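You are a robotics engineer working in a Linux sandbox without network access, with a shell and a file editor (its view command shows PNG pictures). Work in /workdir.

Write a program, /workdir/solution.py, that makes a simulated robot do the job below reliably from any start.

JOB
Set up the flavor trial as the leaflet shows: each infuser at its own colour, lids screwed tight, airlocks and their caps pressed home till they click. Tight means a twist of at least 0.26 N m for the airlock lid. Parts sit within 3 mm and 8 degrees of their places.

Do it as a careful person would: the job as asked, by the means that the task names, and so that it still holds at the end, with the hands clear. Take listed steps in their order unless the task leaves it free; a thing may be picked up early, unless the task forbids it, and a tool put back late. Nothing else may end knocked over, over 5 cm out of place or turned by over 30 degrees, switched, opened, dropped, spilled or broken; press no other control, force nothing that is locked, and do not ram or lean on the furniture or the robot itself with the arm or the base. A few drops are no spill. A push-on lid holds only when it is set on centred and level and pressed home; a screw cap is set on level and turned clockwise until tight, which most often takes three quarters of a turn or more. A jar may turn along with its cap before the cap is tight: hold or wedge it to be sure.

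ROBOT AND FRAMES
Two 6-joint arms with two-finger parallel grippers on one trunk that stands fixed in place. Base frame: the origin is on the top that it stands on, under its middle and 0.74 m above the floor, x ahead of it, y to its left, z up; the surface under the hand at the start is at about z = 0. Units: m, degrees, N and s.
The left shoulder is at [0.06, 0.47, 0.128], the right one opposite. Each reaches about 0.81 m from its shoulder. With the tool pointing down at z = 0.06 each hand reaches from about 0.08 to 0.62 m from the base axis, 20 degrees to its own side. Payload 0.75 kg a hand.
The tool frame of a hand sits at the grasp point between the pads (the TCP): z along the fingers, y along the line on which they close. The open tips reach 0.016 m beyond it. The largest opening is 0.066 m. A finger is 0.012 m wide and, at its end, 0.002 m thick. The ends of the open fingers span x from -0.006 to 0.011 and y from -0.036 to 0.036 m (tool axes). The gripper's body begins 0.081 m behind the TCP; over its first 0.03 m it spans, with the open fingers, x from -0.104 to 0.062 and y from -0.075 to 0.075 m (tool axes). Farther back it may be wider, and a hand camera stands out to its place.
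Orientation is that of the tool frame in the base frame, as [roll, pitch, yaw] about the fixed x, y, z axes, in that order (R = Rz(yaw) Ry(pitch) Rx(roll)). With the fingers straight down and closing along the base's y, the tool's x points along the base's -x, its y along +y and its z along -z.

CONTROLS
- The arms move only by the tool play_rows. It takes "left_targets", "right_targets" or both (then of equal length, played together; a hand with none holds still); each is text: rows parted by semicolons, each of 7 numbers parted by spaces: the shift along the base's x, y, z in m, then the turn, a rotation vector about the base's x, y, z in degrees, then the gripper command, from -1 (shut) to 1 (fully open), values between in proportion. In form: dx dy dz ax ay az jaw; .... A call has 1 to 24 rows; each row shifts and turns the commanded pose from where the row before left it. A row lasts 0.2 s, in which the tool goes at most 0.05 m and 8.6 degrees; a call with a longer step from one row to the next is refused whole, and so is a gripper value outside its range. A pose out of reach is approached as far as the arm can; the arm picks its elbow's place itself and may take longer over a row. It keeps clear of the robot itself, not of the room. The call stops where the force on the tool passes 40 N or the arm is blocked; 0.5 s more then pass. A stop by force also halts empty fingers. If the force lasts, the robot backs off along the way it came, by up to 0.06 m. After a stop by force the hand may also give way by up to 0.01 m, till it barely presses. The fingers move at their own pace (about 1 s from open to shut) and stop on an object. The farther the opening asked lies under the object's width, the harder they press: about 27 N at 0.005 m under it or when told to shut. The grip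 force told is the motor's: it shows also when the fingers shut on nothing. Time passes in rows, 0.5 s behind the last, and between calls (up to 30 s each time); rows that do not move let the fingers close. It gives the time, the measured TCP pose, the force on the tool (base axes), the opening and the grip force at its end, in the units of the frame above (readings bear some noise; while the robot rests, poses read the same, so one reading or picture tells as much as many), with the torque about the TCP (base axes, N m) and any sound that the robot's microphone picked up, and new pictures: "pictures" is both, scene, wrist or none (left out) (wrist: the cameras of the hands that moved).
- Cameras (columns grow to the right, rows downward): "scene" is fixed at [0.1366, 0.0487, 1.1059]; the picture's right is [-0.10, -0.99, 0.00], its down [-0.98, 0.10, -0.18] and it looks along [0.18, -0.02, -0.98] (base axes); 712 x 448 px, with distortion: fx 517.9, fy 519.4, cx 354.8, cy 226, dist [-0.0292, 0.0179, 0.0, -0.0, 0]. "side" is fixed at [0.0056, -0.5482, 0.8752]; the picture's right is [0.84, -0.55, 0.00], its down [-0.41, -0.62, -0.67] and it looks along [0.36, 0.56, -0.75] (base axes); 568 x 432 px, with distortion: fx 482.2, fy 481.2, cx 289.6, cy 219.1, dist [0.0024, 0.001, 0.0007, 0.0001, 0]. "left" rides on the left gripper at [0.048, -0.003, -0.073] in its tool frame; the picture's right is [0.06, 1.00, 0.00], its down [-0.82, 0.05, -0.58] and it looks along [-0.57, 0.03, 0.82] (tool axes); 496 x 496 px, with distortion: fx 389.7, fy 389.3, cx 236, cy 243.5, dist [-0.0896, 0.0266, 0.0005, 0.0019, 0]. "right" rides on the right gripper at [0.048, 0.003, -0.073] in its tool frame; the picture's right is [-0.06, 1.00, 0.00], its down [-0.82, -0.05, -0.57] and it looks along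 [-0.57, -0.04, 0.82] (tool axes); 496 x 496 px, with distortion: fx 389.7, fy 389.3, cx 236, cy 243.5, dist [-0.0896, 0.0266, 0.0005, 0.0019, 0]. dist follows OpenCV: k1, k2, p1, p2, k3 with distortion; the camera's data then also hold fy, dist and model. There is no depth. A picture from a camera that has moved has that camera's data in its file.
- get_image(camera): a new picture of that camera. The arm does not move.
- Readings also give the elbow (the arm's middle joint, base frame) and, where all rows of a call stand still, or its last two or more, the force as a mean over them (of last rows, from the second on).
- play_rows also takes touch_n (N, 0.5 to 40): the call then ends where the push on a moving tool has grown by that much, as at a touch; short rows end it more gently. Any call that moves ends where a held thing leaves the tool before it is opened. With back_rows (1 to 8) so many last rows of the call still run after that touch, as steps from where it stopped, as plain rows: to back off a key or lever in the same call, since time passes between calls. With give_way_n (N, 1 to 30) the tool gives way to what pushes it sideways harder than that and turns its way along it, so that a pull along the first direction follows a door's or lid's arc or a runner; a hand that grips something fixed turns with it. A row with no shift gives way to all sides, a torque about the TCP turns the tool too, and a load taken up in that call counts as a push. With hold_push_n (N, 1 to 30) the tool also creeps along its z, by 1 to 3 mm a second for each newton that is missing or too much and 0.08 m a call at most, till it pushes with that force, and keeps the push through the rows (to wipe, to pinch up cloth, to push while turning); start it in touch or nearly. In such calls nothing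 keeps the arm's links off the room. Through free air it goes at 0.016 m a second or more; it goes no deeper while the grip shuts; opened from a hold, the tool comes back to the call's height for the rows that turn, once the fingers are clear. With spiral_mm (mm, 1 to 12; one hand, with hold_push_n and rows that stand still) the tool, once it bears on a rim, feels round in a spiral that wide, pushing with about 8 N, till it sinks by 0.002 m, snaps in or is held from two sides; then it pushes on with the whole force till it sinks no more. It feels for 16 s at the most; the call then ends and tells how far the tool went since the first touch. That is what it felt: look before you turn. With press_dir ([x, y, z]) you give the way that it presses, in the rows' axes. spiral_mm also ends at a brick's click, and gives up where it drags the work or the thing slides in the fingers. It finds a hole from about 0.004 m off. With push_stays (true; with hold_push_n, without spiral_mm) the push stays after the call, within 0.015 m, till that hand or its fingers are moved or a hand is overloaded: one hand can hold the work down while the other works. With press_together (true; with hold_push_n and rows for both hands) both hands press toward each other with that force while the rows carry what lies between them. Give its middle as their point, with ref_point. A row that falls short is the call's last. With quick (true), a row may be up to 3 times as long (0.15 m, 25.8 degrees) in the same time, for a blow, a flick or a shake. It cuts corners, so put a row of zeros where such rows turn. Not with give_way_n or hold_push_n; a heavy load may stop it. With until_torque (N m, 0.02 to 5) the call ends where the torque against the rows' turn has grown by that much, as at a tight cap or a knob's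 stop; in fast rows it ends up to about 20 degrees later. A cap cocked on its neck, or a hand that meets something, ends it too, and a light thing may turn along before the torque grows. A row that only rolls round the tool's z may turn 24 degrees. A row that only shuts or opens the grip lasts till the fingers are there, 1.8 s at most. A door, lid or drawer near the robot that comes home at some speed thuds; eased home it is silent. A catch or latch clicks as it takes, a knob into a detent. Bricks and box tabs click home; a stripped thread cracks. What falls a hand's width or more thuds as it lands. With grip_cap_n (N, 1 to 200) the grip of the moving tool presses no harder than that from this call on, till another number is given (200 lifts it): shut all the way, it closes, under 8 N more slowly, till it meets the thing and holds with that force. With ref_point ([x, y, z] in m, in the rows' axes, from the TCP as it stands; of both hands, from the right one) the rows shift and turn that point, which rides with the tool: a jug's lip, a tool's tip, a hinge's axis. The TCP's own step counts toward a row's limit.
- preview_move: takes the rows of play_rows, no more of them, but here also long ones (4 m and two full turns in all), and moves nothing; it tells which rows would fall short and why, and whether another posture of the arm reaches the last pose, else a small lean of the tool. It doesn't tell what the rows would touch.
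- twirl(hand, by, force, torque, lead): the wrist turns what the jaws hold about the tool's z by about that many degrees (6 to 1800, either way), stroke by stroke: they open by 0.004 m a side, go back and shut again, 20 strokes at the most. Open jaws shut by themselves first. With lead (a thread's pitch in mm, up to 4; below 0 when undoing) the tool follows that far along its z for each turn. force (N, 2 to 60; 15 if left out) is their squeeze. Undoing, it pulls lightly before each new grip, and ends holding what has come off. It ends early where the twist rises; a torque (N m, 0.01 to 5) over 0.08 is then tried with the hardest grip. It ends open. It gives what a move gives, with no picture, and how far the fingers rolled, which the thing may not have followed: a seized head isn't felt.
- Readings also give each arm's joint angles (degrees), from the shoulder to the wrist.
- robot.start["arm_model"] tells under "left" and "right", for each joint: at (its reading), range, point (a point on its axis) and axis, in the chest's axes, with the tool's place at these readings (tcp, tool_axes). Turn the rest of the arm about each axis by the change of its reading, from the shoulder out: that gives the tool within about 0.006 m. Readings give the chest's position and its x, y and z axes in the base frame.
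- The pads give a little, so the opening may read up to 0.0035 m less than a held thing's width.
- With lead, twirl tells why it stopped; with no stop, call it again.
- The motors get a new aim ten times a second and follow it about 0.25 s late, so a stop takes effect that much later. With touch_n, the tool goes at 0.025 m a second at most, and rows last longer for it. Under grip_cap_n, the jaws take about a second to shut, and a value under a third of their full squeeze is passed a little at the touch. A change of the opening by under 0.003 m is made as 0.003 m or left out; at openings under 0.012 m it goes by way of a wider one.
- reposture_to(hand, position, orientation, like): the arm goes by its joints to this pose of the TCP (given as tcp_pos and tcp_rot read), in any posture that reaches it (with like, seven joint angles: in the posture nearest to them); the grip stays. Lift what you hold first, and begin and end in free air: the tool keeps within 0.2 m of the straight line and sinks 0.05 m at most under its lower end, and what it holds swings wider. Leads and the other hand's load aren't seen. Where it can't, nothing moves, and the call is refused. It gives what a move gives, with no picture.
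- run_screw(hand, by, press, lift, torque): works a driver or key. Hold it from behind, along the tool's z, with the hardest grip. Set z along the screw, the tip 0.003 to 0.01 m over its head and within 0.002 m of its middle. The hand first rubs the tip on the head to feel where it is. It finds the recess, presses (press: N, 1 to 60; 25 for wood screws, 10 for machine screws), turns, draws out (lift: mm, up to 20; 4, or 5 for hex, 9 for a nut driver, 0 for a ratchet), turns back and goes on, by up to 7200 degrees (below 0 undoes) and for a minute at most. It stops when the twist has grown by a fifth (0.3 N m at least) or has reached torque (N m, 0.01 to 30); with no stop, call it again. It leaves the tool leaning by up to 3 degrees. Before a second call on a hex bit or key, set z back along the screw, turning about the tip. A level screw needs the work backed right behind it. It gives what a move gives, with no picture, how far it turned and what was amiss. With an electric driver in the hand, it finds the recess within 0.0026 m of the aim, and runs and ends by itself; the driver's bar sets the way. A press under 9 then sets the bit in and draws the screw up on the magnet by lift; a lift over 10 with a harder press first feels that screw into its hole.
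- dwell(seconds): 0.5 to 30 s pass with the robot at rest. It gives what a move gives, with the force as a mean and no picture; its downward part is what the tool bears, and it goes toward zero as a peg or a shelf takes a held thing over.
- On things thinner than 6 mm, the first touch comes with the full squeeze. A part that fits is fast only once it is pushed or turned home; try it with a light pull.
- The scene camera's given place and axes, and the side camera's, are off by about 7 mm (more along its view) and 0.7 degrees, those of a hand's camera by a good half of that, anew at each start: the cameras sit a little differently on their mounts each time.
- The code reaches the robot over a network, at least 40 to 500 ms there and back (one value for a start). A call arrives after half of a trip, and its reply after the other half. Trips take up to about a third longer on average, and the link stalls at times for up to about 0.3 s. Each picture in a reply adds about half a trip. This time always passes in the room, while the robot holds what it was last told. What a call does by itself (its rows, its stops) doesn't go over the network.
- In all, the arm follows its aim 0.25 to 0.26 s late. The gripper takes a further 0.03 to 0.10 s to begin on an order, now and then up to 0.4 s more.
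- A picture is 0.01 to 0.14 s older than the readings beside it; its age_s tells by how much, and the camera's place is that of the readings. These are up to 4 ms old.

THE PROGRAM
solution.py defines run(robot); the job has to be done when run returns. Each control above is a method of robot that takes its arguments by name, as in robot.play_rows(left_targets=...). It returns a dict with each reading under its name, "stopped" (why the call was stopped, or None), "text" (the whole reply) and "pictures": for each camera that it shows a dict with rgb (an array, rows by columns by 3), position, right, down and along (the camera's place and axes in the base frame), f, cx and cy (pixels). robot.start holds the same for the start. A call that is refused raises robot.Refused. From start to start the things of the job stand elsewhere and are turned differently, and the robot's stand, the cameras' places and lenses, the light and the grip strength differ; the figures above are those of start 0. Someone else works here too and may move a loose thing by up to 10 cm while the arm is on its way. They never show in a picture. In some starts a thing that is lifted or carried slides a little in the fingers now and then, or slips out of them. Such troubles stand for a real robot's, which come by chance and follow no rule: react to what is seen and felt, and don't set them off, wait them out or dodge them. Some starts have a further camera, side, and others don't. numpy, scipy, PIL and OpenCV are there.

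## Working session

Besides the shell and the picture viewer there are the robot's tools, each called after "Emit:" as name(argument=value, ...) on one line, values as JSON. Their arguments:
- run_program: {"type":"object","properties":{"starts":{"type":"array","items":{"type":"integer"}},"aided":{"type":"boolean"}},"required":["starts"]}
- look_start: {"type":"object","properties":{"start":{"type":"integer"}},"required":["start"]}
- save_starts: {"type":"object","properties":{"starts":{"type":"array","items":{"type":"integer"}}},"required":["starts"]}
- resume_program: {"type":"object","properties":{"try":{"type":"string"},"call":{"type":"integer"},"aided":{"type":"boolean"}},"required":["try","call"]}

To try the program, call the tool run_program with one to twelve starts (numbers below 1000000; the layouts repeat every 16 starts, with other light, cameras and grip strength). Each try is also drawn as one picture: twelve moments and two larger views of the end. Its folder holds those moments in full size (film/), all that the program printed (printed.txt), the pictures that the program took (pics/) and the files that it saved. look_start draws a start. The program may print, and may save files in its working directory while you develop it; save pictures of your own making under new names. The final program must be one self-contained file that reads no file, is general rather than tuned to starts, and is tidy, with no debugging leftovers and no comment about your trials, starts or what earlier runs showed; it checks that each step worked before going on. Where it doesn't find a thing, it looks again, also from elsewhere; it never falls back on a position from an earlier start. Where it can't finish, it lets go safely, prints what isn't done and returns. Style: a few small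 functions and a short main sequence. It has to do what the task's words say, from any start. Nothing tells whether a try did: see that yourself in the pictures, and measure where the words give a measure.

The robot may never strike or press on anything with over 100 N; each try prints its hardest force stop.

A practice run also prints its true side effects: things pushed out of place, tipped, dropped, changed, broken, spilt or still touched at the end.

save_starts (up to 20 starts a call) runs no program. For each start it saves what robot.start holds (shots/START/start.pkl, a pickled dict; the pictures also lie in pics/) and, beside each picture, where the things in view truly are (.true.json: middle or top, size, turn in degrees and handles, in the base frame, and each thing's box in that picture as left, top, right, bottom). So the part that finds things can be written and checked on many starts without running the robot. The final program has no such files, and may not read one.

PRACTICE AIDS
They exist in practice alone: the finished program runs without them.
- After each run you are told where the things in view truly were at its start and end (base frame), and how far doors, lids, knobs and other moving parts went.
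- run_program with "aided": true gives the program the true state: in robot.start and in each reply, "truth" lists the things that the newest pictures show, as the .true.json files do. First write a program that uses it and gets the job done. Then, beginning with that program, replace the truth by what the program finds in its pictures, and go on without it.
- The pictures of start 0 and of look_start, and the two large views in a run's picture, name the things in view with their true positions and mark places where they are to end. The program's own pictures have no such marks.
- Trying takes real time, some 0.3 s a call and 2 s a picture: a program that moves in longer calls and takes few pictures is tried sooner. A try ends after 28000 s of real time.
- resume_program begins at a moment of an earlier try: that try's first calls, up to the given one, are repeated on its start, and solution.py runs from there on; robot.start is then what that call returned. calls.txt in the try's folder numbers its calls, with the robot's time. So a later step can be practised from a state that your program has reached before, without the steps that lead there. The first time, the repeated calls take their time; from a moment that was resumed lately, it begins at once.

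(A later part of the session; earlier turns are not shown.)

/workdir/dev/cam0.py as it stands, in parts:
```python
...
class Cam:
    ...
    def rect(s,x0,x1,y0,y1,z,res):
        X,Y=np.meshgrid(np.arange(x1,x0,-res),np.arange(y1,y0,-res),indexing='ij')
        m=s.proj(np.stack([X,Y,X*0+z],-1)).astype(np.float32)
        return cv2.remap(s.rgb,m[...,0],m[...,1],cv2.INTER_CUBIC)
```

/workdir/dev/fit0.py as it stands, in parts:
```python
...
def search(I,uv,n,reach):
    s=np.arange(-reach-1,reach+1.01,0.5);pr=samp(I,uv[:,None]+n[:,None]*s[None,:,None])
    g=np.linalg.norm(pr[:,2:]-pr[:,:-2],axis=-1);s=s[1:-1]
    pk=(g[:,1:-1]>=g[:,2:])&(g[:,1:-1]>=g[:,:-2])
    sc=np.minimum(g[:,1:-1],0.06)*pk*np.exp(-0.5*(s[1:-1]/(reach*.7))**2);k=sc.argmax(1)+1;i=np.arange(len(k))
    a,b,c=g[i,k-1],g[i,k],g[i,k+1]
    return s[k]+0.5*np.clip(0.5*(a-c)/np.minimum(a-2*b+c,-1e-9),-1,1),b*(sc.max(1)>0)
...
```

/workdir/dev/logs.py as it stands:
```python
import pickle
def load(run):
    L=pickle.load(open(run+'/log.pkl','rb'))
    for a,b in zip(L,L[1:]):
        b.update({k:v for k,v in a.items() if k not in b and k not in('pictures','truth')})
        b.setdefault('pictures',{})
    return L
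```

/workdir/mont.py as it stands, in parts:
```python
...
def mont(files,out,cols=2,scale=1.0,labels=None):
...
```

Emit:
run_program(starts=[22,25,26,27,28,29,30,31], aided=true)

```text
start 22: the program ran to its end; ended at 9 s after 6 calls; force stops 0; side effects: none; picture: runs/025_start22/film.png
truly, at the start (base frame, m): jar holder middle [0.37, 0.013, 0.017], turned -90.0 degrees; trial jar middle [0.127, 0.222, 0.048], turned 154.0 degrees; ginger infuser middle [0.495, 0.329, 0.024], turned 55.0 degrees; airlock bell middle [0.28, -0.12, 0.019], turned -124.0 degrees; trial jar middle [0.264, 0.468, 0.048], turned 89.0 degrees; berry infuser middle [0.234, 0.286, 0.024], turned -51.0 degrees; airlock bell middle [0.452, -0.275, 0.019], turned -162.0 degrees; trial jar middle [0.502, 0.214, 0.048], turned -93.0 degrees; mint infuser middle [0.392, 0.299, 0.024], turned -39.0 degrees; airlock bell middle [0.4, -0.247, 0.019], turned 143.0 degrees; stick thermometer middle [0.473, -0.073, 0.067], turned -97.0 degrees; airlock lid middle [0.171, -0.154, 0.011], turned -153.0 degrees; airlock body middle [0.315, 0.238, 0.018], turned -6.0 degrees; airlock cap middle [0.258, 0.155, 0.006], turned -83.0 degrees; airlock lid middle [0.276, -0.238, 0.011], turned -179.0 degrees; airlock body middle [0.49, -0.206, 0.018], turned -63.0 degrees
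truly, at the end (base frame, m): jar holder middle [0.37, 0.013, 0.017], turned -90.0 degrees; trial jar middle [0.127, 0.222, 0.048], turned 154.0 degrees; ginger infuser middle [0.495, 0.329, 0.024], turned 55.0 degrees; airlock bell middle [0.28, -0.12, 0.019], turned -124.0 degrees; trial jar middle [0.264, 0.468, 0.048], turned 89.0 degrees; berry infuser middle [0.234, 0.286, 0.024], turned -51.0 degrees; airlock bell middle [0.452, -0.275, 0.019], turned -162.0 degrees; trial jar middle [0.502, 0.214, 0.048], turned -93.0 degrees; mint infuser middle [0.392, 0.299, 0.024], turned -39.0 degrees; airlock bell middle [0.4, -0.247, 0.019], turned 143.0 degrees; stick thermometer middle [0.473, -0.073, 0.067], turned -97.0 degrees; airlock lid middle [0.171, -0.154, 0.011], turned -153.0 degrees; airlock body middle [0.315, 0.238, 0.018], turned -6.0 degrees; airlock cap middle [0.258, 0.155, 0.006], turned -83.0 degrees; airlock lid middle [0.276, -0.238, 0.011], turned -179.0 degrees; airlock body middle [0.49, -0.206, 0.018], turned -63.0 degrees

start 25: the program ran to its end; ended at 15 s after 7 calls; force stops 0; side effects: none; picture: runs/025_start25/film.png
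truly, at the start (base frame, m): jar holder middle [0.28, -0.01, 0.017], turned -90.0 degrees; trial jar middle [0.162, 0.219, 0.048], turned 166.0 degrees; ginger infuser middle [0.389, 0.414, 0.024], turned 64.0 degrees; airlock bell middle [0.481, -0.311, 0.019], turned 141.0 degrees; trial jar middle [0.063, 0.223, 0.048], turned 109.0 degrees; berry infuser middle [0.268, 0.331, 0.024], turned -98.0 degrees; airlock bell middle [0.337, -0.347, 0.019], turned 121.0 degrees; trial jar middle [0.431, 0.21, 0.048], turned 179.0 degrees; mint infuser middle [0.349, 0.229, 0.024], turned 45.0 degrees; airlock bell middle [0.359, -0.193, 0.019], turned -38.0 degrees; stick thermometer middle [0.373, -0.094, 0.067], turned -86.0 degrees; airlock lid middle [0.106, -0.272, 0.011], turned -106.0 degrees; airlock body middle [0.46, -0.226, 0.018], turned 63.0 degrees; airlock cap middle [0.128, 0.129, 0.006], turned 86.0 degrees; airlock lid middle [0.359, -0.275, 0.011], turned -111.0 degrees; airlock body middle [0.252, 0.201, 0.018], turned 166.0 degrees
truly, at the end (base frame, m): jar holder middle [0.28, -0.01, 0.017], turned -90.0 degrees; trial jar middle [0.162, 0.219, 0.048], turned 166.0 degrees; ginger infuser middle [0.389, 0.414, 0.024], turned 64.0 degrees; airlock bell middle [0.481, -0.311, 0.019], turned 141.0 degrees; trial jar middle [0.063, 0.223, 0.048], turned 109.0 degrees; berry infuser middle [0.268, 0.331, 0.024], turned -98.0 degrees; airlock bell middle [0.337, -0.347, 0.019], turned 121.0 degrees; trial jar middle [0.431, 0.21, 0.048], turned 179.0 degrees; mint infuser middle [0.349, 0.229, 0.024], turned 45.0 degrees; airlock bell middle [0.359, -0.193, 0.019], turned -38.0 degrees; stick thermometer middle [0.373, -0.094, 0.067], turned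 -86.0 degrees; airlock lid middle [0.106, -0.272, 0.011], turned -106.0 degrees; airlock body middle [0.46, -0.226, 0.018], turned 63.0 degrees; airlock cap middle [0.128, 0.129, 0.006], turned 86.0 degrees; airlock lid middle [0.359, -0.275, 0.011], turned -111.0 degrees; airlock body middle [0.252, 0.201, 0.018], turned 166.0 degrees

start 26: the program ran to its end; ended at 15 s after 7 calls; force stops 0; side effects: none; picture: runs/025_start26/film.png
truly, at the start (base frame, m): jar holder middle [0.359, 0.054, 0.017], turned -95.0 degrees; trial jar middle [0.138, 0.222, 0.048], turned -179.0 degrees; ginger infuser middle [0.496, 0.319, 0.024], turned -126.0 degrees; airlock bell middle [0.059, -0.136, 0.019], turned 97.0 degrees; trial jar middle [0.583, 0.243, 0.048], turned -53.0 degrees; berry infuser middle [0.242, 0.306, 0.024], turned -81.0 degrees; airlock bell middle [0.148, -0.295, 0.019], turned -78.0 degrees; trial jar middle [0.395, 0.336, 0.048], turned -30.0 degrees; mint infuser middle [0.343, 0.461, 0.024], turned -98.0 degrees; airlock bell middle [0.354, -0.302, 0.019], turned -6.0 degrees; stick thermometer middle [0.48, -0.018, 0.067], turned -89.0 degrees; airlock lid middle [0.252, -0.219, 0.011], turned 149.0 degrees; airlock body middle [0.521, -0.109, 0.018], turned 176.0 degrees; airlock cap middle [0.147, 0.072, 0.006], turned 10.0 degrees; airlock lid middle [0.344, -0.208, 0.011], turned -99.0 degrees; airlock body middle [0.431, -0.18, 0.018], turned 166.0 degrees
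truly, at the end (base frame, m): jar holder middle [0.359, 0.054, 0.017], turned -95.0 degrees; trial jar middle [0.138, 0.222, 0.048], turned -179.0 degrees; ginger infuser middle [0.496, 0.319, 0.024], turned -126.0 degrees; airlock bell middle [0.059, -0.136, 0.019], turned 97.0 degrees; trial jar middle [0.583, 0.243, 0.048], turned -53.0 degrees; berry infuser middle [0.242, 0.306, 0.024], turned -81.0 degrees; airlock bell middle [0.148, -0.295, 0.019], turned -78.0 degrees; trial jar middle [0.395, 0.336, 0.048], turned -30.0 degrees; mint infuser middle [0.343, 0.461, 0.024], turned -98.0 degrees; airlock bell middle [0.354, -0.302, 0.019], turned -6.0 degrees; stick thermometer middle [0.48, -0.018, 0.067], turned -89.0 degrees; airlock lid middle [0.252, -0.219, 0.011], turned 149.0 degrees; airlock body middle [0.521, -0.109, 0.018], turned 176.0 degrees; airlock cap middle [0.147, 0.072, 0.006], turned 10.0 degrees; airlock lid middle [0.344, -0.208, 0.011], turned -99.0 degrees; airlock body middle [0.431, -0.18, 0.018], turned 166.0 degrees

start 27: the program ran to its end; ended at 17 s after 7 calls; force stops 0; side effects: none; picture: runs/025_start27/film.png
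truly, at the start (base frame, m): jar holder middle [0.28, -0.01, 0.017], turned -90.0 degrees; trial jar middle [0.189, -0.09, 0.048], turned -112.0 degrees; ginger infuser middle [0.523, 0.257, 0.024], turned -47.0 degrees; airlock bell middle [0.178, -0.182, 0.019], turned -142.0 degrees; trial jar middle [0.37, 0.31, 0.048], turned -4.0 degrees; berry infuser middle [0.139, 0.33, 0.024], turned 22.0 degrees; airlock bell middle [0.355, -0.137, 0.019], turned 59.0 degrees; trial jar middle [0.385, 0.194, 0.048], turned -32.0 degrees; mint infuser middle [0.294, 0.24, 0.024], turned -154.0 degrees; airlock bell middle [0.469, -0.085, 0.019], turned -45.0 degrees; stick thermometer middle [0.405, -0.1, 0.067], turned -90.0 degrees; airlock lid middle [0.075, -0.164, 0.011], turned 87.0 degrees; airlock body middle [0.362, 0.031, 0.018], turned 162.0 degrees; airlock cap middle [0.136, 0.121, 0.006], turned -71.0 degrees; airlock lid middle [0.17, -0.262, 0.011], turned 118.0 degrees; airlock body middle [0.464, 0.109, 0.018], turned -151.0 degrees
truly, at the end (base frame, m): jar holder middle [0.28, -0.01, 0.017], turned -90.0 degrees; trial jar middle [0.189, -0.09, 0.048], turned -112.0 degrees; ginger infuser middle [0.523, 0.257, 0.024], turned -47.0 degrees; airlock bell middle [0.178, -0.182, 0.019], turned -142.0 degrees; trial jar middle [0.37, 0.31, 0.048], turned -4.0 degrees; berry infuser middle [0.139, 0.33, 0.024], turned 22.0 degrees; airlock bell middle [0.355, -0.137, 0.019], turned 59.0 degrees; trial jar middle [0.385, 0.194, 0.048], turned -32.0 degrees; mint infuser middle [0.294, 0.24, 0.024], turned -154.0 degrees; airlock bell middle [0.469, -0.085, 0.019], turned -45.0 degrees; stick thermometer middle [0.405, -0.1, 0.067], turned -90.0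 degrees; airlock lid middle [0.075, -0.164, 0.011], turned 87.0 degrees; airlock body middle [0.362, 0.031, 0.018], turned 162.0 degrees; airlock cap middle [0.136, 0.121, 0.006], turned -71.0 degrees; airlock lid middle [0.17, -0.262, 0.011], turned 118.0 degrees; airlock body middle [0.464, 0.109, 0.018], turned -151.0 degrees

start 28: the program ran to its end; ended at 15 s after 7 calls; force stops 0; side effects: none; picture: runs/025_start28/film.png
truly, at the start (base frame, m): jar holder middle [0.291, -0.011, 0.017], turned -90.0 degrees; trial jar middle [0.111, 0.317, 0.048], turned 90.0 degrees; ginger infuser middle [0.371, 0.258, 0.024], turned -18.0 degrees; airlock bell middle [0.192, -0.193, 0.019], turned -38.0 degrees; trial jar middle [0.098, 0.193, 0.048], turned -2.0 degrees; berry infuser middle [0.234, 0.373, 0.024], turned -11.0 degrees; airlock bell middle [0.09, -0.271, 0.019], turned -167.0 degrees; trial jar middle [0.185, 0.224, 0.048], turned -102.0 degrees; mint infuser middle [0.385, 0.389, 0.024], turned -152.0 degrees; airlock bell middle [0.201, -0.367, 0.019], turned -73.0 degrees; stick thermometer middle [0.389, -0.045, 0.067], turned -91.0 degrees; airlock lid middle [0.055, -0.134, 0.011], turned 95.0 degrees; airlock body middle [0.476, 0.134, 0.018], turned -13.0 degrees; airlock cap middle [0.105, 0.006, 0.006], turned 6.0 degrees; airlock lid middle [0.31, -0.263, 0.011], turned -109.0 degrees; airlock body middle [0.475, 0.248, 0.018], turned -124.0 degrees
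truly, at the end (base frame, m): jar holder middle [0.291, -0.011, 0.017], turned -90.0 degrees; trial jar middle [0.111, 0.317, 0.048], turned 90.0 degrees; ginger infuser middle [0.371, 0.258, 0.024], turned -18.0 degrees; airlock bell middle [0.192, -0.193, 0.019], turned -38.0 degrees; trial jar middle [0.098, 0.193, 0.048], turned -2.0 degrees; berry infuser middle [0.234, 0.373, 0.024], turned -11.0 degrees; airlock bell middle [0.09, -0.271, 0.019], turned -167.0 degrees; trial jar middle [0.185, 0.224, 0.048], turned -102.0 degrees; mint infuser middle [0.385, 0.389, 0.024], turned -152.0 degrees; airlock bell middle [0.201, -0.367, 0.019], turned -73.0 degrees; stick thermometer middle [0.389, -0.045, 0.067], turned -91.0 degrees; airlock lid middle [0.055, -0.134, 0.011], turned 95.0 degrees; airlock body middle [0.476, 0.134, 0.018], turned -13.0 degrees; airlock cap middle [0.105, 0.006, 0.006], turned 6.0 degrees; airlock lid middle [0.31, -0.263, 0.011], turned -109.0 degrees; airlock body middle [0.475, 0.248, 0.018], turned -124.0 degrees

start 29: the program ran to its end; ended at 15 s after 7 calls; force stops 0; side effects: none; picture: runs/025_start29/film.png
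truly, at the start (base frame, m): jar holder middle [0.356, 0.0, 0.017], turned -89.0 degrees; trial jar middle [0.182, 0.176, 0.048], turned -23.0 degrees; ginger infuser middle [0.584, 0.287, 0.024], turned 57.0 degrees; airlock bell middle [0.23, -0.206, 0.019], turned -86.0 degrees; trial jar middle [0.243, -0.087, 0.048], turned 104.0 degrees; berry infuser middle [0.26, 0.296, 0.024], turned 88.0 degrees; airlock bell middle [0.452, -0.348, 0.019], turned -50.0 degrees; trial jar middle [0.521, 0.183, 0.048], turned 6.0 degrees; mint infuser middle [0.351, 0.237, 0.024], turned 171.0 degrees; airlock bell middle [0.341, -0.341, 0.019], turned 31.0 degrees; stick thermometer middle [0.455, -0.1, 0.067], turned -90.0 degrees; airlock lid middle [0.093, -0.22, 0.011], turned 82.0 degrees; airlock body middle [0.507, -0.16, 0.018], turned 125.0 degrees; airlock cap middle [0.254, 0.054, 0.006], turned -72.0 degrees; airlock lid middle [0.348, -0.266, 0.011], turned -165.0 degrees; airlock body middle [0.527, 0.063, 0.018], turned -131.0 degrees
truly, at the end (base frame, m): jar holder middle [0.356, 0.0, 0.017], turned -89.0 degrees; trial jar middle [0.182, 0.176, 0.048], turned -23.0 degrees; ginger infuser middle [0.584, 0.287, 0.024], turned 57.0 degrees; airlock bell middle [0.23, -0.206, 0.019], turned -86.0 degrees; trial jar middle [0.243, -0.087, 0.048], turned 104.0 degrees; berry infuser middle [0.26, 0.296, 0.024], turned 88.0 degrees; airlock bell middle [0.452, -0.348, 0.019], turned -50.0 degrees; trial jar middle [0.521, 0.183, 0.048], turned 6.0 degrees; mint infuser middle [0.351, 0.237, 0.024], turned 171.0 degrees; airlock bell middle [0.341, -0.341, 0.019], turned 31.0 degrees; stick thermometer middle [0.455, -0.1, 0.067], turned -90.0 degrees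; airlock lid middle [0.093, -0.22, 0.011], turned 82.0 degrees; airlock body middle [0.507, -0.16, 0.018], turned 125.0 degrees; airlock cap middle [0.254, 0.054, 0.006], turned -72.0 degrees; airlock lid middle [0.348, -0.266, 0.011], turned -165.0 degrees; airlock body middle [0.527, 0.063, 0.018], turned -131.0 degrees

start 30: the program ran to its end; ended at 9 s after 6 calls; force stops 0; side effects: none; picture: runs/025_start30/film.png
truly, at the start (base frame, m): jar holder middle [0.341, 0.06, 0.017], turned -92.0 degrees; trial jar middle [0.109, 0.22, 0.048], turned -16.0 degrees; ginger infuser middle [0.434, 0.269, 0.024], turned 5.0 degrees; airlock bell middle [0.13, -0.222, 0.019], turned -30.0 degrees; trial jar middle [0.101, 0.307, 0.048], turned 180.0 degrees; berry infuser middle [0.332, 0.399, 0.024], turned -88.0 degrees; airlock bell middle [0.44, -0.284, 0.019], turned 2.0 degrees; trial jar middle [0.245, 0.26, 0.048], turned -163.0 degrees; mint infuser middle [0.507, 0.436, 0.024], turned -145.0 degrees; airlock bell middle [0.19, -0.225, 0.019], turned 66.0 degrees; stick thermometer middle [0.426, -0.034, 0.067], turned -90.0 degrees; airlock lid middle [0.259, -0.167, 0.011], turned -47.0 degrees; airlock body middle [0.501, -0.006, 0.018], turned -20.0 degrees; airlock cap middle [0.235, 0.179, 0.006], turned 43.0 degrees; airlock lid middle [0.367, -0.161, 0.011], turned -97.0 degrees; airlock body middle [0.523, 0.141, 0.018], turned -33.0 degrees
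truly, at the end (base frame, m): jar holder middle [0.341, 0.06, 0.017], turned -92.0 degrees; trial jar middle [0.109, 0.22, 0.048], turned -16.0 degrees; ginger infuser middle [0.434, 0.269, 0.024], turned 5.0 degrees; airlock bell middle [0.13, -0.222, 0.019], turned -30.0 degrees; trial jar middle [0.101, 0.307, 0.048], turned 180.0 degrees; berry infuser middle [0.332, 0.399, 0.024], turned -88.0 degrees; airlock bell middle [0.44, -0.284, 0.019], turned 2.0 degrees; trial jar middle [0.245, 0.26, 0.048], turned -163.0 degrees; mint infuser middle [0.507, 0.436, 0.024], turned -145.0 degrees; airlock bell middle [0.19, -0.225, 0.019], turned 66.0 degrees; stick thermometer middle [0.426, -0.034, 0.067], turned -90.0 degrees; airlock lid middle [0.259, -0.167, 0.011], turned -47.0 degrees; airlock body middle [0.501, -0.006, 0.018], turned -20.0 degrees; airlock cap middle [0.235, 0.179, 0.006], turned 43.0 degrees; airlock lid middle [0.367, -0.161, 0.011], turned -97.0 degrees; airlock body middle [0.523, 0.141, 0.018], turned -33.0 degrees

start 31: the program ran to its end; ended at 17 s after 7 calls; force stops 0; side effects: none; picture: runs/025_start31/film.png
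truly, at the start (base frame, m): jar holder middle [0.268, -0.022, 0.017], turned -92.0 degrees; trial jar middle [0.273, 0.339, 0.048], turned -157.0 degrees; ginger infuser middle [0.391, 0.349, 0.024], turned -97.0 degrees; airlock bell middle [0.346, -0.046, 0.019], turned -67.0 degrees; trial jar middle [0.548, 0.278, 0.048], turned 148.0 degrees; berry infuser middle [0.163, 0.236, 0.024], turned -20.0 degrees; airlock bell middle [0.354, -0.166, 0.019], turned 173.0 degrees; trial jar middle [0.372, 0.202, 0.048], turned -80.0 degrees; mint infuser middle [0.294, 0.204, 0.024], turned 171.0 degrees; airlock bell middle [0.025, -0.25, 0.019], turned 52.0 degrees; stick thermometer middle [0.405, -0.1, 0.067], turned -90.0 degrees; airlock lid middle [0.195, -0.234, 0.011], turned -92.0 degrees; airlock body middle [0.496, 0.024, 0.018], turned -151.0 degrees; airlock cap middle [0.153, 0.072, 0.006], turned -59.0 degrees; airlock lid middle [0.306, -0.295, 0.011], turned 127.0 degrees; airlock body middle [0.356, 0.081, 0.018], turned -161.0 degrees
truly, at the end (base frame, m): jar holder middle [0.268, -0.022, 0.017], turned -92.0 degrees; trial jar middle [0.273, 0.339, 0.048], turned -157.0 degrees; ginger infuser middle [0.391, 0.349, 0.024], turned -97.0 degrees; airlock bell middle [0.346, -0.046, 0.019], turned -67.0 degrees; trial jar middle [0.548, 0.278, 0.048], turned 148.0 degrees; berry infuser middle [0.163, 0.236, 0.024], turned -20.0 degrees; airlock bell middle [0.354, -0.166, 0.019], turned 173.0 degrees; trial jar middle [0.372, 0.202, 0.048], turned -80.0 degrees; mint infuser middle [0.294, 0.204, 0.024], turned 171.0 degrees; airlock bell middle [0.025, -0.25, 0.019], turned 52.0 degrees; stick thermometer middle [0.405, -0.1, 0.067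], turned -90.0 degrees; airlock lid middle [0.195, -0.234, 0.011], turned -92.0 degrees; airlock body middle [0.496, 0.024, 0.018], turned -151.0 degrees; airlock cap middle [0.153, 0.072, 0.006], turned -59.0 degrees; airlock lid middle [0.306, -0.295, 0.011], turned 127.0 degrees; airlock body middle [0.356, 0.081, 0.018], turned -161.0 degrees
```

View /workdir/start0/pics/000_scene.png

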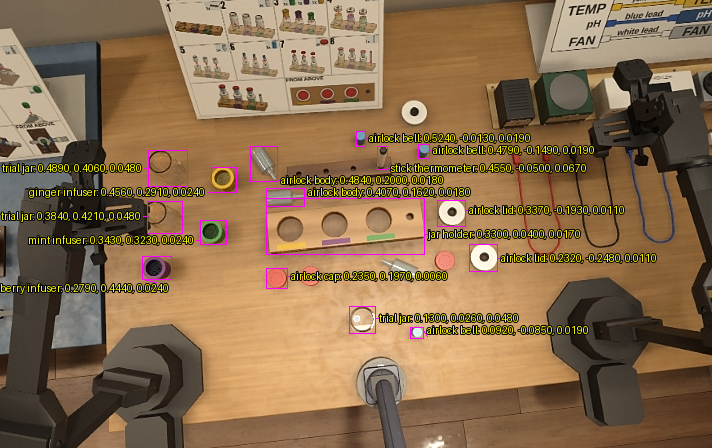

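```bash
cd /workdir; cat dev/fit0.py; cat mont.py pm.py; cat > dev/data.py <<'EOF'
import glob, pickle, json, re, numpy as np, sys
sys.path.insert(0,'/workdir/dev')
from logs import load
def parked():
    out={}
    for d in sorted(glob.glob('/workdir/runs/009_start*')+glob.glob('/workdir/runs/025_start*')):
        L=load(d); s=int(re.search(r'start(\d+)',d).group(1))
        pics={}; truth=None
        for r in L[1:]:
            for k in ('scene','side'):
                if k in r['pictures'] and k not in pics: pics[k]=r['pictures'][k]; truth=truth or r.get('truth')
        out[s]=dict(pics=pics,truth=truth,log=L)
    return out
EOF
python3 - <<'EOF'
import sys; sys.path.insert(0,'dev')
from data import *
import cv2
from cam0 import Cam
D=parked()
ims=[]
for s in sorted(D):
    c=Cam(D[s]['pics']['scene']); print(s, list(D[s]['pics']), c.rgb.shape, round(c.K[0,0]), c.t.round(2), len(D[s]['truth']))
    im=c.rect(-0.02,0.66,-0.45,0.55,0.02,0.002)
    cv2.putText(im,str(s),(5,20),0,0.7,(255,255,255),2); ims.append(im)
M=np.vstack([np.hstack(ims[i:i+4]) for i in range(0,16,4)])
cv2.imwrite('v/a.png',M[...,::-1]); print(M.shape)
print(D[16]['truth'][:3]); print(D[16]['pics']['scene'].keys())
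EOF
```

```text
import numpy as np,cv2
from scipy.spatial.transform import Rotation as Rot
from cam0 import Cam
def circle(c,r,n=48):
    a=np.arange(n)*2*np.pi/n;u=np.c_[np.cos(a),np.sin(a),0*a]
    return np.array(c)+r*u,np.c_[-u[:,1],u[:,0],0*a]
def seg(a,b,n):
    a=np.array(a,float);b=np.array(b,float);s=(np.arange(n)+.5)/n
    return a+(b-a)*s[:,None],np.tile((b-a)/np.linalg.norm(b-a),(n,1))
def cat(L): return np.vstack([l[0] for l in L]),np.vstack([l[1] for l in L])
D=dict(u0=-0.1175,du=0.095,v=0.003,r=0.0292,ut=0.140,rt=0.009,t0=-0.0395,t1=-0.0285,tw=0.030,L=0.165,W=0.042)
def holder(d=D):
    z=0.034;L=[]
    for k in range(3):
        u=d['u0']+k*d['du'];L.append(circle([u,d['v'],z],d['r']))
        a,b,t0,t1=u-d['tw'],u+d['tw'],d['t0'],d['t1']
        L+=[seg([a,t0,z],[b,t0,z],8),seg([a,t1,z],[b,t1,z],8),seg([a,t0,z],[a,t1,z],4),seg([b,t0,z],[b,t1,z],4)]
    L.append(circle([d['ut'],d['v'],z],d['rt'],16))
    l,w=d['L'],d['W']
    L+=[seg([-l,w,z],[l,w,z],30),seg([-l,-w,z],[-l,w,z],10),seg([l,-w,z],[l,w,z],10)]
    return cat(L)
def place(m,c,yaw):
    R=Rot.from_euler('z',yaw,degrees=True).as_matrix();return m[0]@R.T+[c[0],c[1],0],m[1]@R.T
def feat(rgb,s):
    return cv2.GaussianBlur(np.log(rgb.astype(np.float32)+12),(0,0),s)
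def fingers(rgb):
    m=(cv2.GaussianBlur(rgb,(0,0),1).max(2)<62).astype(np.uint8);m[:120]=0
    m=cv2.morphologyEx(m,cv2.MORPH_OPEN,np.ones((9,9),np.uint8))
    n,lab=cv2.connectedComponents(m);out=np.isin(lab,[v for v in (lab[300,5],lab[300,490],lab[450,5],lab[450,490]) if v])
    return cv2.dilate(out.astype(np.uint8),np.ones((15,15),np.uint8))>0
def samp(I,uv): return cv2.remap(I,uv[...,0].astype(np.float32),uv[...,1].astype(np.float32),cv2.INTER_LINEAR,borderMode=cv2.BORDER_REPLICATE)
def vis(uv,mask):
    h,w=mask.shape;ok=(uv[...,0]>4)&(uv[...,0]<w-5)&(uv[...,1]>4)&(uv[...,1]<h-5)
    return ok&~mask[np.clip(uv[...,1],0,h-1).astype(int),np.clip(uv[...,0],0,w-1).astype(int)]
def normals(cam,P,T,R,t):
    uv=cam.proj(P,R,t);d=cam.proj(P+T*1e-4,R,t)-uv;d/=np.linalg.norm(d,axis=-1,keepdims=True)+1e-12
    return uv,np.stack([d[...,1],-d[...,0]],-1)
def search(I,uv,n,reach):
    s=np.arange(-reach-1,reach+1.01,0.5);pr=samp(I,uv[:,None]+n[:,None]*s[None,:,None])
    g=np.linalg.norm(pr[:,2:]-pr[:,:-2],axis=-1);s=s[1:-1]
    pk=(g[:,1:-1]>=g[:,2:])&(g[:,1:-1]>=g[:,:-2])
    sc=np.minimum(g[:,1:-1],0.06)*pk*np.exp(-0.5*(s[1:-1]/(reach*.7))**2);k=sc.argmax(1)+1;i=np.arange(len(k))
    a,b,c=g[i,k-1],g[i,k],g[i,k+1]
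    return s[k]+0.5*np.clip(0.5*(a-c)/np.minimum(a-2*b+c,-1e-9),-1,1),b*(sc.max(1)>0)
def campose(cam,P,T,R0=None,t0=None,span=7):
    R0=cam.R if R0 is None else R0;t0=cam.t if t0 is None else t0
    mask=fingers(cam.rgb);I=feat(cam.rgb,2.5)
    gx=cv2.Sobel(I,-1,1,0)/8;gy=cv2.Sobel(I,-1,0,1)/8
    g=np.arange(-span,span+.1,0.7);best=(-1,)
    uv,n=normals(cam,P,T,R0,t0)
    for rz in np.arange(-span,span+.1,1.4):
        rv=np.array([[a,b,rz] for a in g for b in g]);Rs=R0@Rot.from_rotvec(rv,degrees=True).as_matrix()
        U=np.array([cam.proj(P,R,t0) for R in Rs])
        e=np.linalg.norm(samp(gx,U)*n[:,0,None]+samp(gy,U)*n[:,1,None],axis=-1)-np.linalg.norm(samp(gx,U)*n[:,1,None]-samp(gy,U)*n[:,0,None],axis=-1)
        sc=(np.clip(e,-.02,.02)*vis(U,mask)).sum(1)
        if sc.max()>best[0]:best=(sc.max(),Rs[sc.argmax()])
    R=best[1];t=t0.copy()
    for reach,sg in ((12,1.5),(10,1.5),(8,1.2),(6,1),(4,1),(3,.8),(2,.8),(2,.8)):
        I=feat(cam.rgb,sg);uv,n=normals(cam,P,T,R,t);d,w=search(I,uv,n,reach);ok=vis(uv,mask)&(w>0.012)
        J=np.zeros((len(P),6))
        for k in range(6):
            e=np.zeros(6);e[k]=1e-5
            J[:,k]=((cam.proj(P,Rot.from_rotvec(e[3:]).as_matrix()@R,t+e[:3])-uv)*n).sum(1)/1e-5
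        x=np.zeros(6)
        for _ in range(6):
            W=ok/(1+((d-J@x)/(reach*.25))**2)
            H=J.T@(J*W[:,None])+np.diag([1/.01**2]*3+[1/.1**2]*3);x=np.linalg.solve(H,J.T@(W*d))
        t=t+x[:3];R=Rot.from_rotvec(x[3:]).as_matrix()@R
    res=d-J@x
    return R,t,dict(n=int((ok&(abs(res)<1)).sum()),nv=int(vis(uv,mask).sum()),sd=np.sqrt(np.diag(np.linalg.inv(H))),A=np.linalg.inv(H),uv=uv+n*d[:,None],nrm=n,ok=ok,res=res)
TOP={'infuser':(0.047,0.0232),'cap':(0.012,0.0205),'bell':(0.037,0.010),'lid':(0.018,0.028),'jar':(0.095,0.0235)}
def world(truth,d=D,top=TOP):
    L=[]
    for t in truth:
        k=t['name'].split()[-1]
        if k=='holder':L.append(place(holder(d),t['centre'],t['yaw']))
        elif k in top:L.append(circle([*t['centre'][:2],top[k][0]],top[k][1]))
    return cat(L)
import cv2,numpy as np,sys
def mont(files,out,cols=2,scale=1.0,labels=None):
    ims=[cv2.imread(f) if isinstance(f,str) else f for f in files]
    ims=[cv2.resize(i,None,fx=scale,fy=scale,interpolation=cv2.INTER_CUBIC if scale>1 else cv2.INTER_AREA) for i in ims]
    h=max(i.shape[0] for i in ims);w=max(i.shape[1] for i in ims)
    rows=(len(ims)+cols-1)//cols
    M=np.zeros((rows*h,cols*w,3),np.uint8)
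    for k,i in enumerate(ims):
        r,c=divmod(k,cols)
        i=i.copy()
        if labels: cv2.putText(i,str(labels[k]),(4,14),0,0.45,(0,255,255),1)
        M[r*h:r*h+i.shape[0],c*w:c*w+i.shape[1]]=i
    cv2.imwrite(out,M)
import sys,glob,cv2
from mont import mont
# pm.py run [pattern] [cols] [scale] : montage of the program's pictures (hand cams turned upright)
run=sys.argv[1];pat=sys.argv[2] if len(sys.argv)>2 else '*'
fs=[f for p in pat.split(',') for f in sorted(glob.glob(f'runs/{run}*/pics/{p}.png'))]
fs=[f for f in fs if '/000_' not in f or pat!='*']
ims=[cv2.imread(f) for f in fs];ims=[i[::-1,::-1].copy() if f.endswith(('left.png','right.png')) else i for i,f in zip(ims,fs)]
mont(ims,'v/a.png',cols=int(sys.argv[3]) if len(sys.argv)>3 else 3,scale=float(sys.argv[4]) if len(sys.argv)>4 else 1,labels=[f.split('/')[-1][:-4] for f in fs]);print(len(fs))
16 ['scene', 'side'] (448, 712, 3) 504 [ 0.01 -0.14  1.06] 16
17 ['scene', 'side'] (448, 712, 3) 578 [0.32 0.02 1.15] 16
18 ['scene', 'side'] (448, 712, 3) 478 [ 0.05 -0.16  1.04] 16
19 ['scene', 'side'] (448, 712, 3) 445 [ 0.06 -0.08  1.  ] 16
20 ['scene', 'side'] (448, 712, 3) 470 [ 0.14 -0.09  1.14] 16
21 ['scene', 'side'] (448, 712, 3) 407 [-0.1   0.12  1.14] 16
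22 ['scene', 'side'] (448, 712, 3) 561 [0.08 0.13 1.12] 16
23 ['scene', 'side'] (448, 712, 3) 472 [ 0.13 -0.25  1.09] 16
24 ['scene', 'side'] (448, 712, 3) 433 [ 0.2  -0.21  0.98] 16
25 ['scene', 'side'] (448, 712, 3) 578 [-0.03 -0.43  1.38] 16
26 ['scene', 'side'] (448, 712, 3) 562 [-0.06 -0.16  1.35] 16
27 ['scene', 'side'] (448, 712, 3) 474 [0.04 0.1  1.01] 16
28 ['scene', 'side'] (448, 712, 3) 404 [ 0.1  -0.09  1.06] 16
29 ['scene', 'side'] (448, 712, 3) 451 [0.37 0.08 1.06] 16
30 ['scene', 'side'] (448, 712, 3) 445 [ 0.02 -0.21  1.13] 16
31 ['scene', 'side'] (448, 712, 3) 465 [0.07 0.03 1.03] 16
(1360, 2000, 3)
[{'name': 'jar holder', 'centre': [0.33, 0.04, 0.017], 'size': [0.33, 0.084, 0.034], 'yaw': -90.0, 'tilt': 0, 'foot_top_z': [0.0, 0.034]}, {'name': 'trial jar', 'centre': [0.13, 0.026, 0.048], 'size': [0.053, 0.053, 0.095], 'yaw': -160.0, 'tilt': 0, 'foot_top_z': [0.0, 0.095]}, {'name': 'ginger infuser', 'centre': [0.456, 0.291, 0.024], 'size': [0.048, 0.046, 0.047], 'yaw': 6.0, 'tilt': 0, 'foot_top_z': [0.0, 0.047]}]
dict_keys(['position', 'right', 'down', 'along', 'f', 'cx', 'cy', 'fy', 'dist', 'model', 'age_s', 'rgb'])
```

View /workdir/v/a.png

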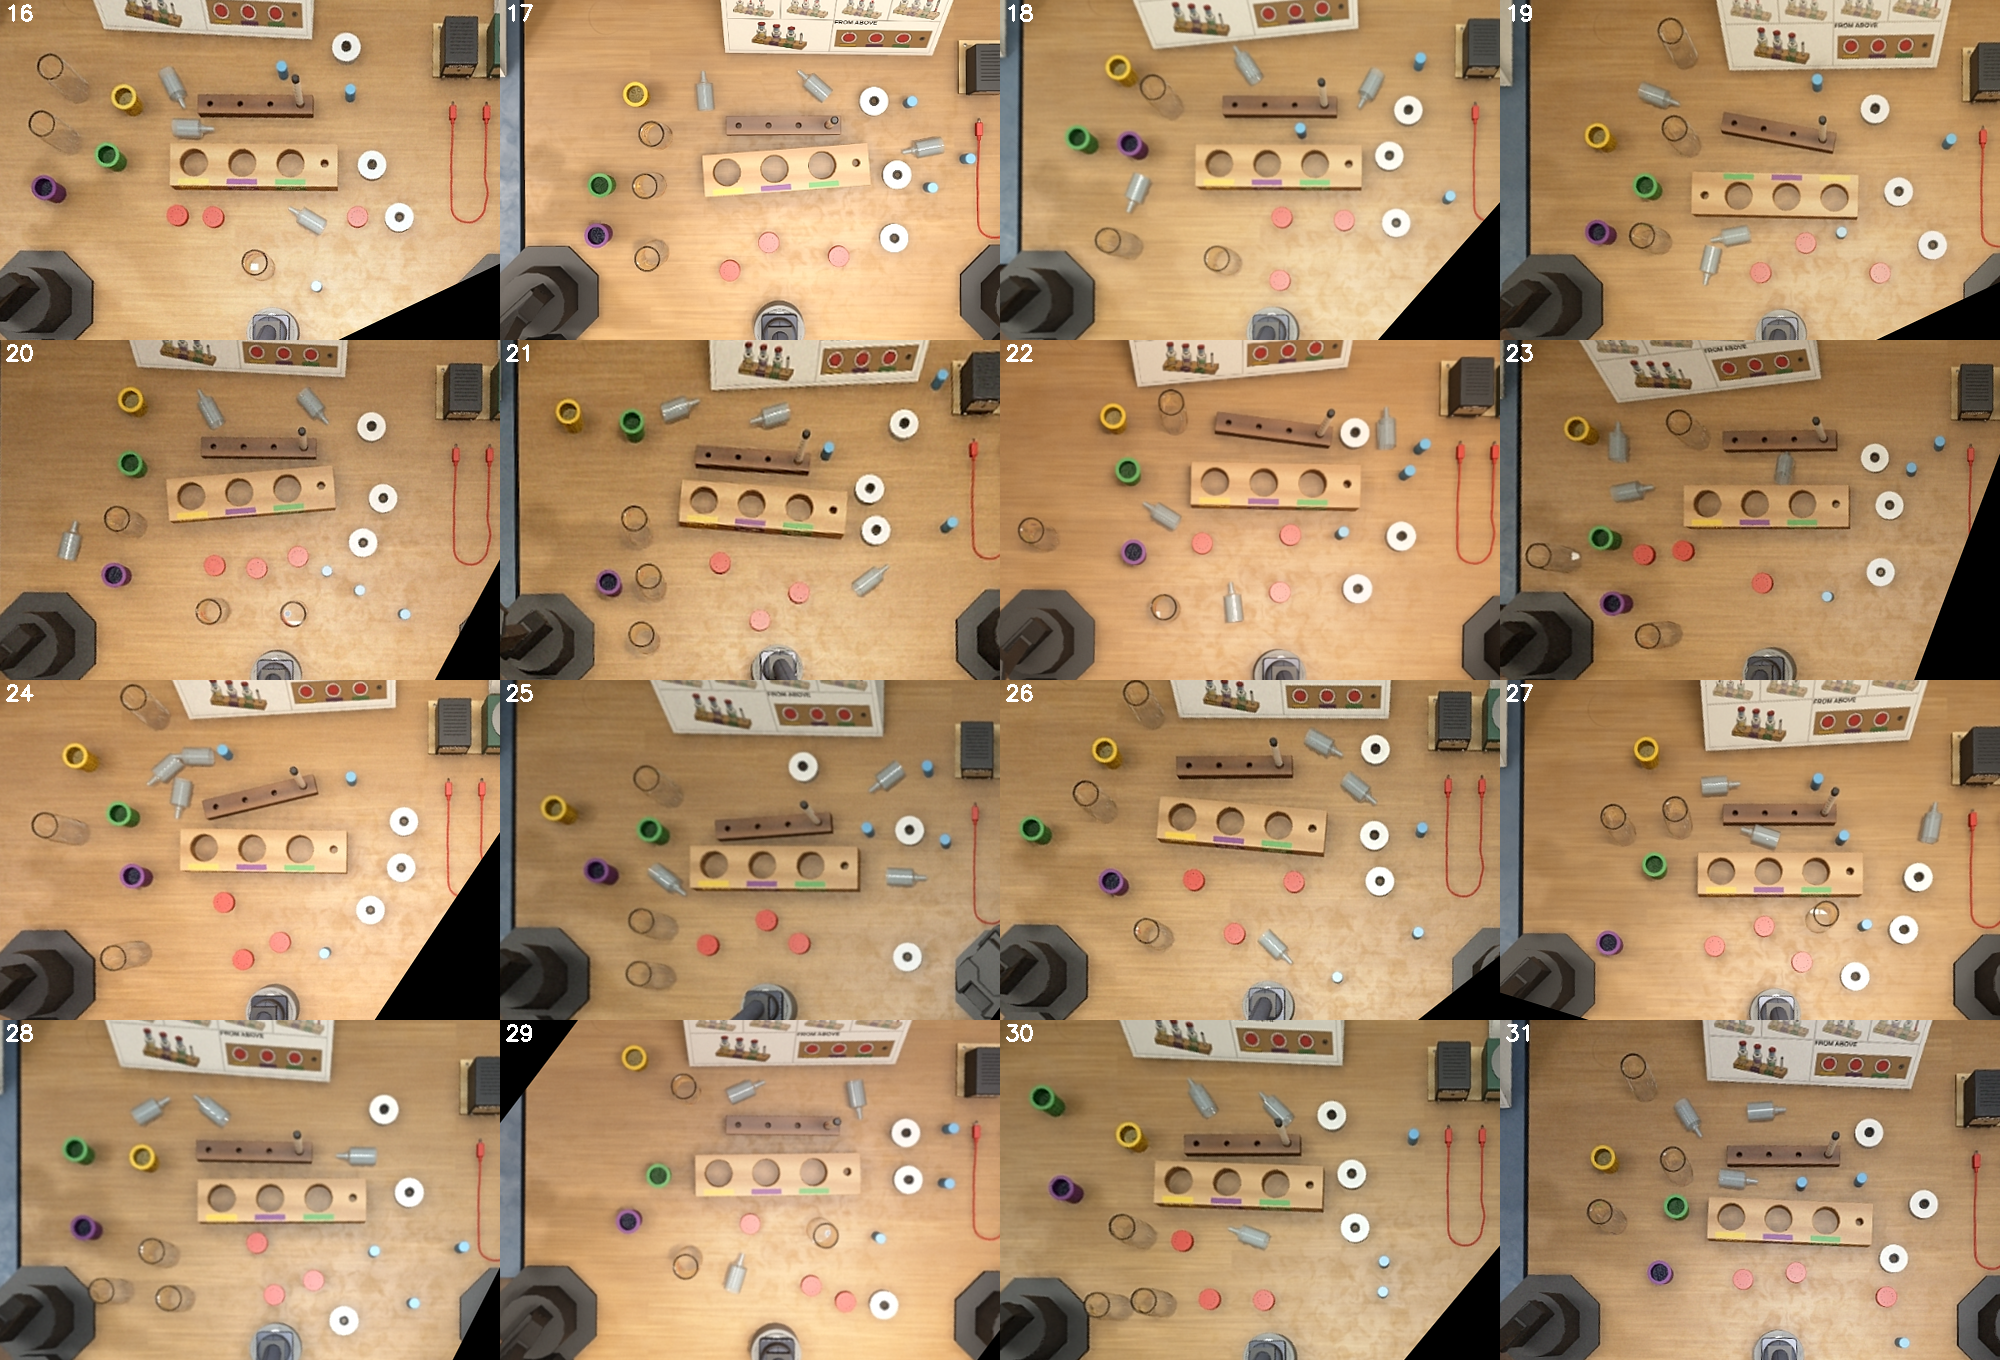

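```bash
cd /workdir; for r in 010 011 012 013 014 015 016 017 018 019 020 021 022 023 024; do echo $r $(ls runs/$r*/pics/*.png | xargs -n1 basename | grep -v '^000' | sed 's/.png//' | tr '\n' ' ') $(ls runs/$r*/log.pkl 2>/dev/null); done
```

```text
010 014_right 017_right 026_right 027_side 039_right runs/010_start16/log.pkl
011
012
013 035_left 044_left 045_side 053_left 057_left 067_right 076_right 077_side 083_right runs/013_start16/log.pkl
014 062_right 072_right 081_right 082_side 089_side 097_side 105_side 113_side runs/014_start16/log.pkl
015 066_side 072_side 076_right 085_right 091_side 100_side 108_side runs/015_start16/log.pkl
016 109_side 124_side 130_side 136_side 141_side runs/016_start16/log.pkl
017 143_side 153_right 162_side 167_side 173_side runs/017_start16/log.pkl
018 174_side 182_side 186_right 193_side 197_left 205_left 206_side 216_side 220_left
019 185_right 187_right 188_side 191_right 193_right 195_right 197_right
020 175_side 179_side 208_right 218_side 221_right 223_side
021 224_side 232_side 235_left 243_left 244_side 255_side 259_left
022 263_side
023 262_left 270_side 273_right 279_right 285_side 288_right 299_side 302_left 310_left 317_side 321_left
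024 262_left 271_side 274_right 282_right 287_side 290_right 301_side 304_left 312_left 319_side 323_left 335_side 338_left 347_side 350_right 351_side 359_right 369_right
```

```bash
cd /workdir; python3 - <<'EOF'
import cv2,glob
from mont import mont
fs=[f'runs/{r}_start16/pics/{n}.png' for r,n in [('010','014_right'),('010','017_right'),('010','026_right'),('010','039_right'),('013','035_left'),('013','044_left'),('013','053_left'),('013','067_right'),('013','076_right'),('013','083_right'),('014','081_right'),('020','208_right')]]
mont([cv2.imread(f)[::-1,::-1].copy() for f in fs],'v/a.png',cols=4,labels=[f[5:8]+f[-14:-4] for f in fs])
fs=[f'runs/{r}_start16/pics/{n}.png' for r,n in [('021','235_left'),('021','243_left'),('024','262_left'),('024','274_right'),('024','282_right'),('024','290_right'),('024','304_left'),('024','312_left'),('024','323_left'),('024','350_right'),('024','359_right'),('024','369_right')]]
mont([cv2.imread(f)[::-1,::-1].copy() for f in fs],'v/b.png',cols=4,labels=[f[5:8]+f[-14:-4] for f in fs])
EOF
```

```text
(no output)
```

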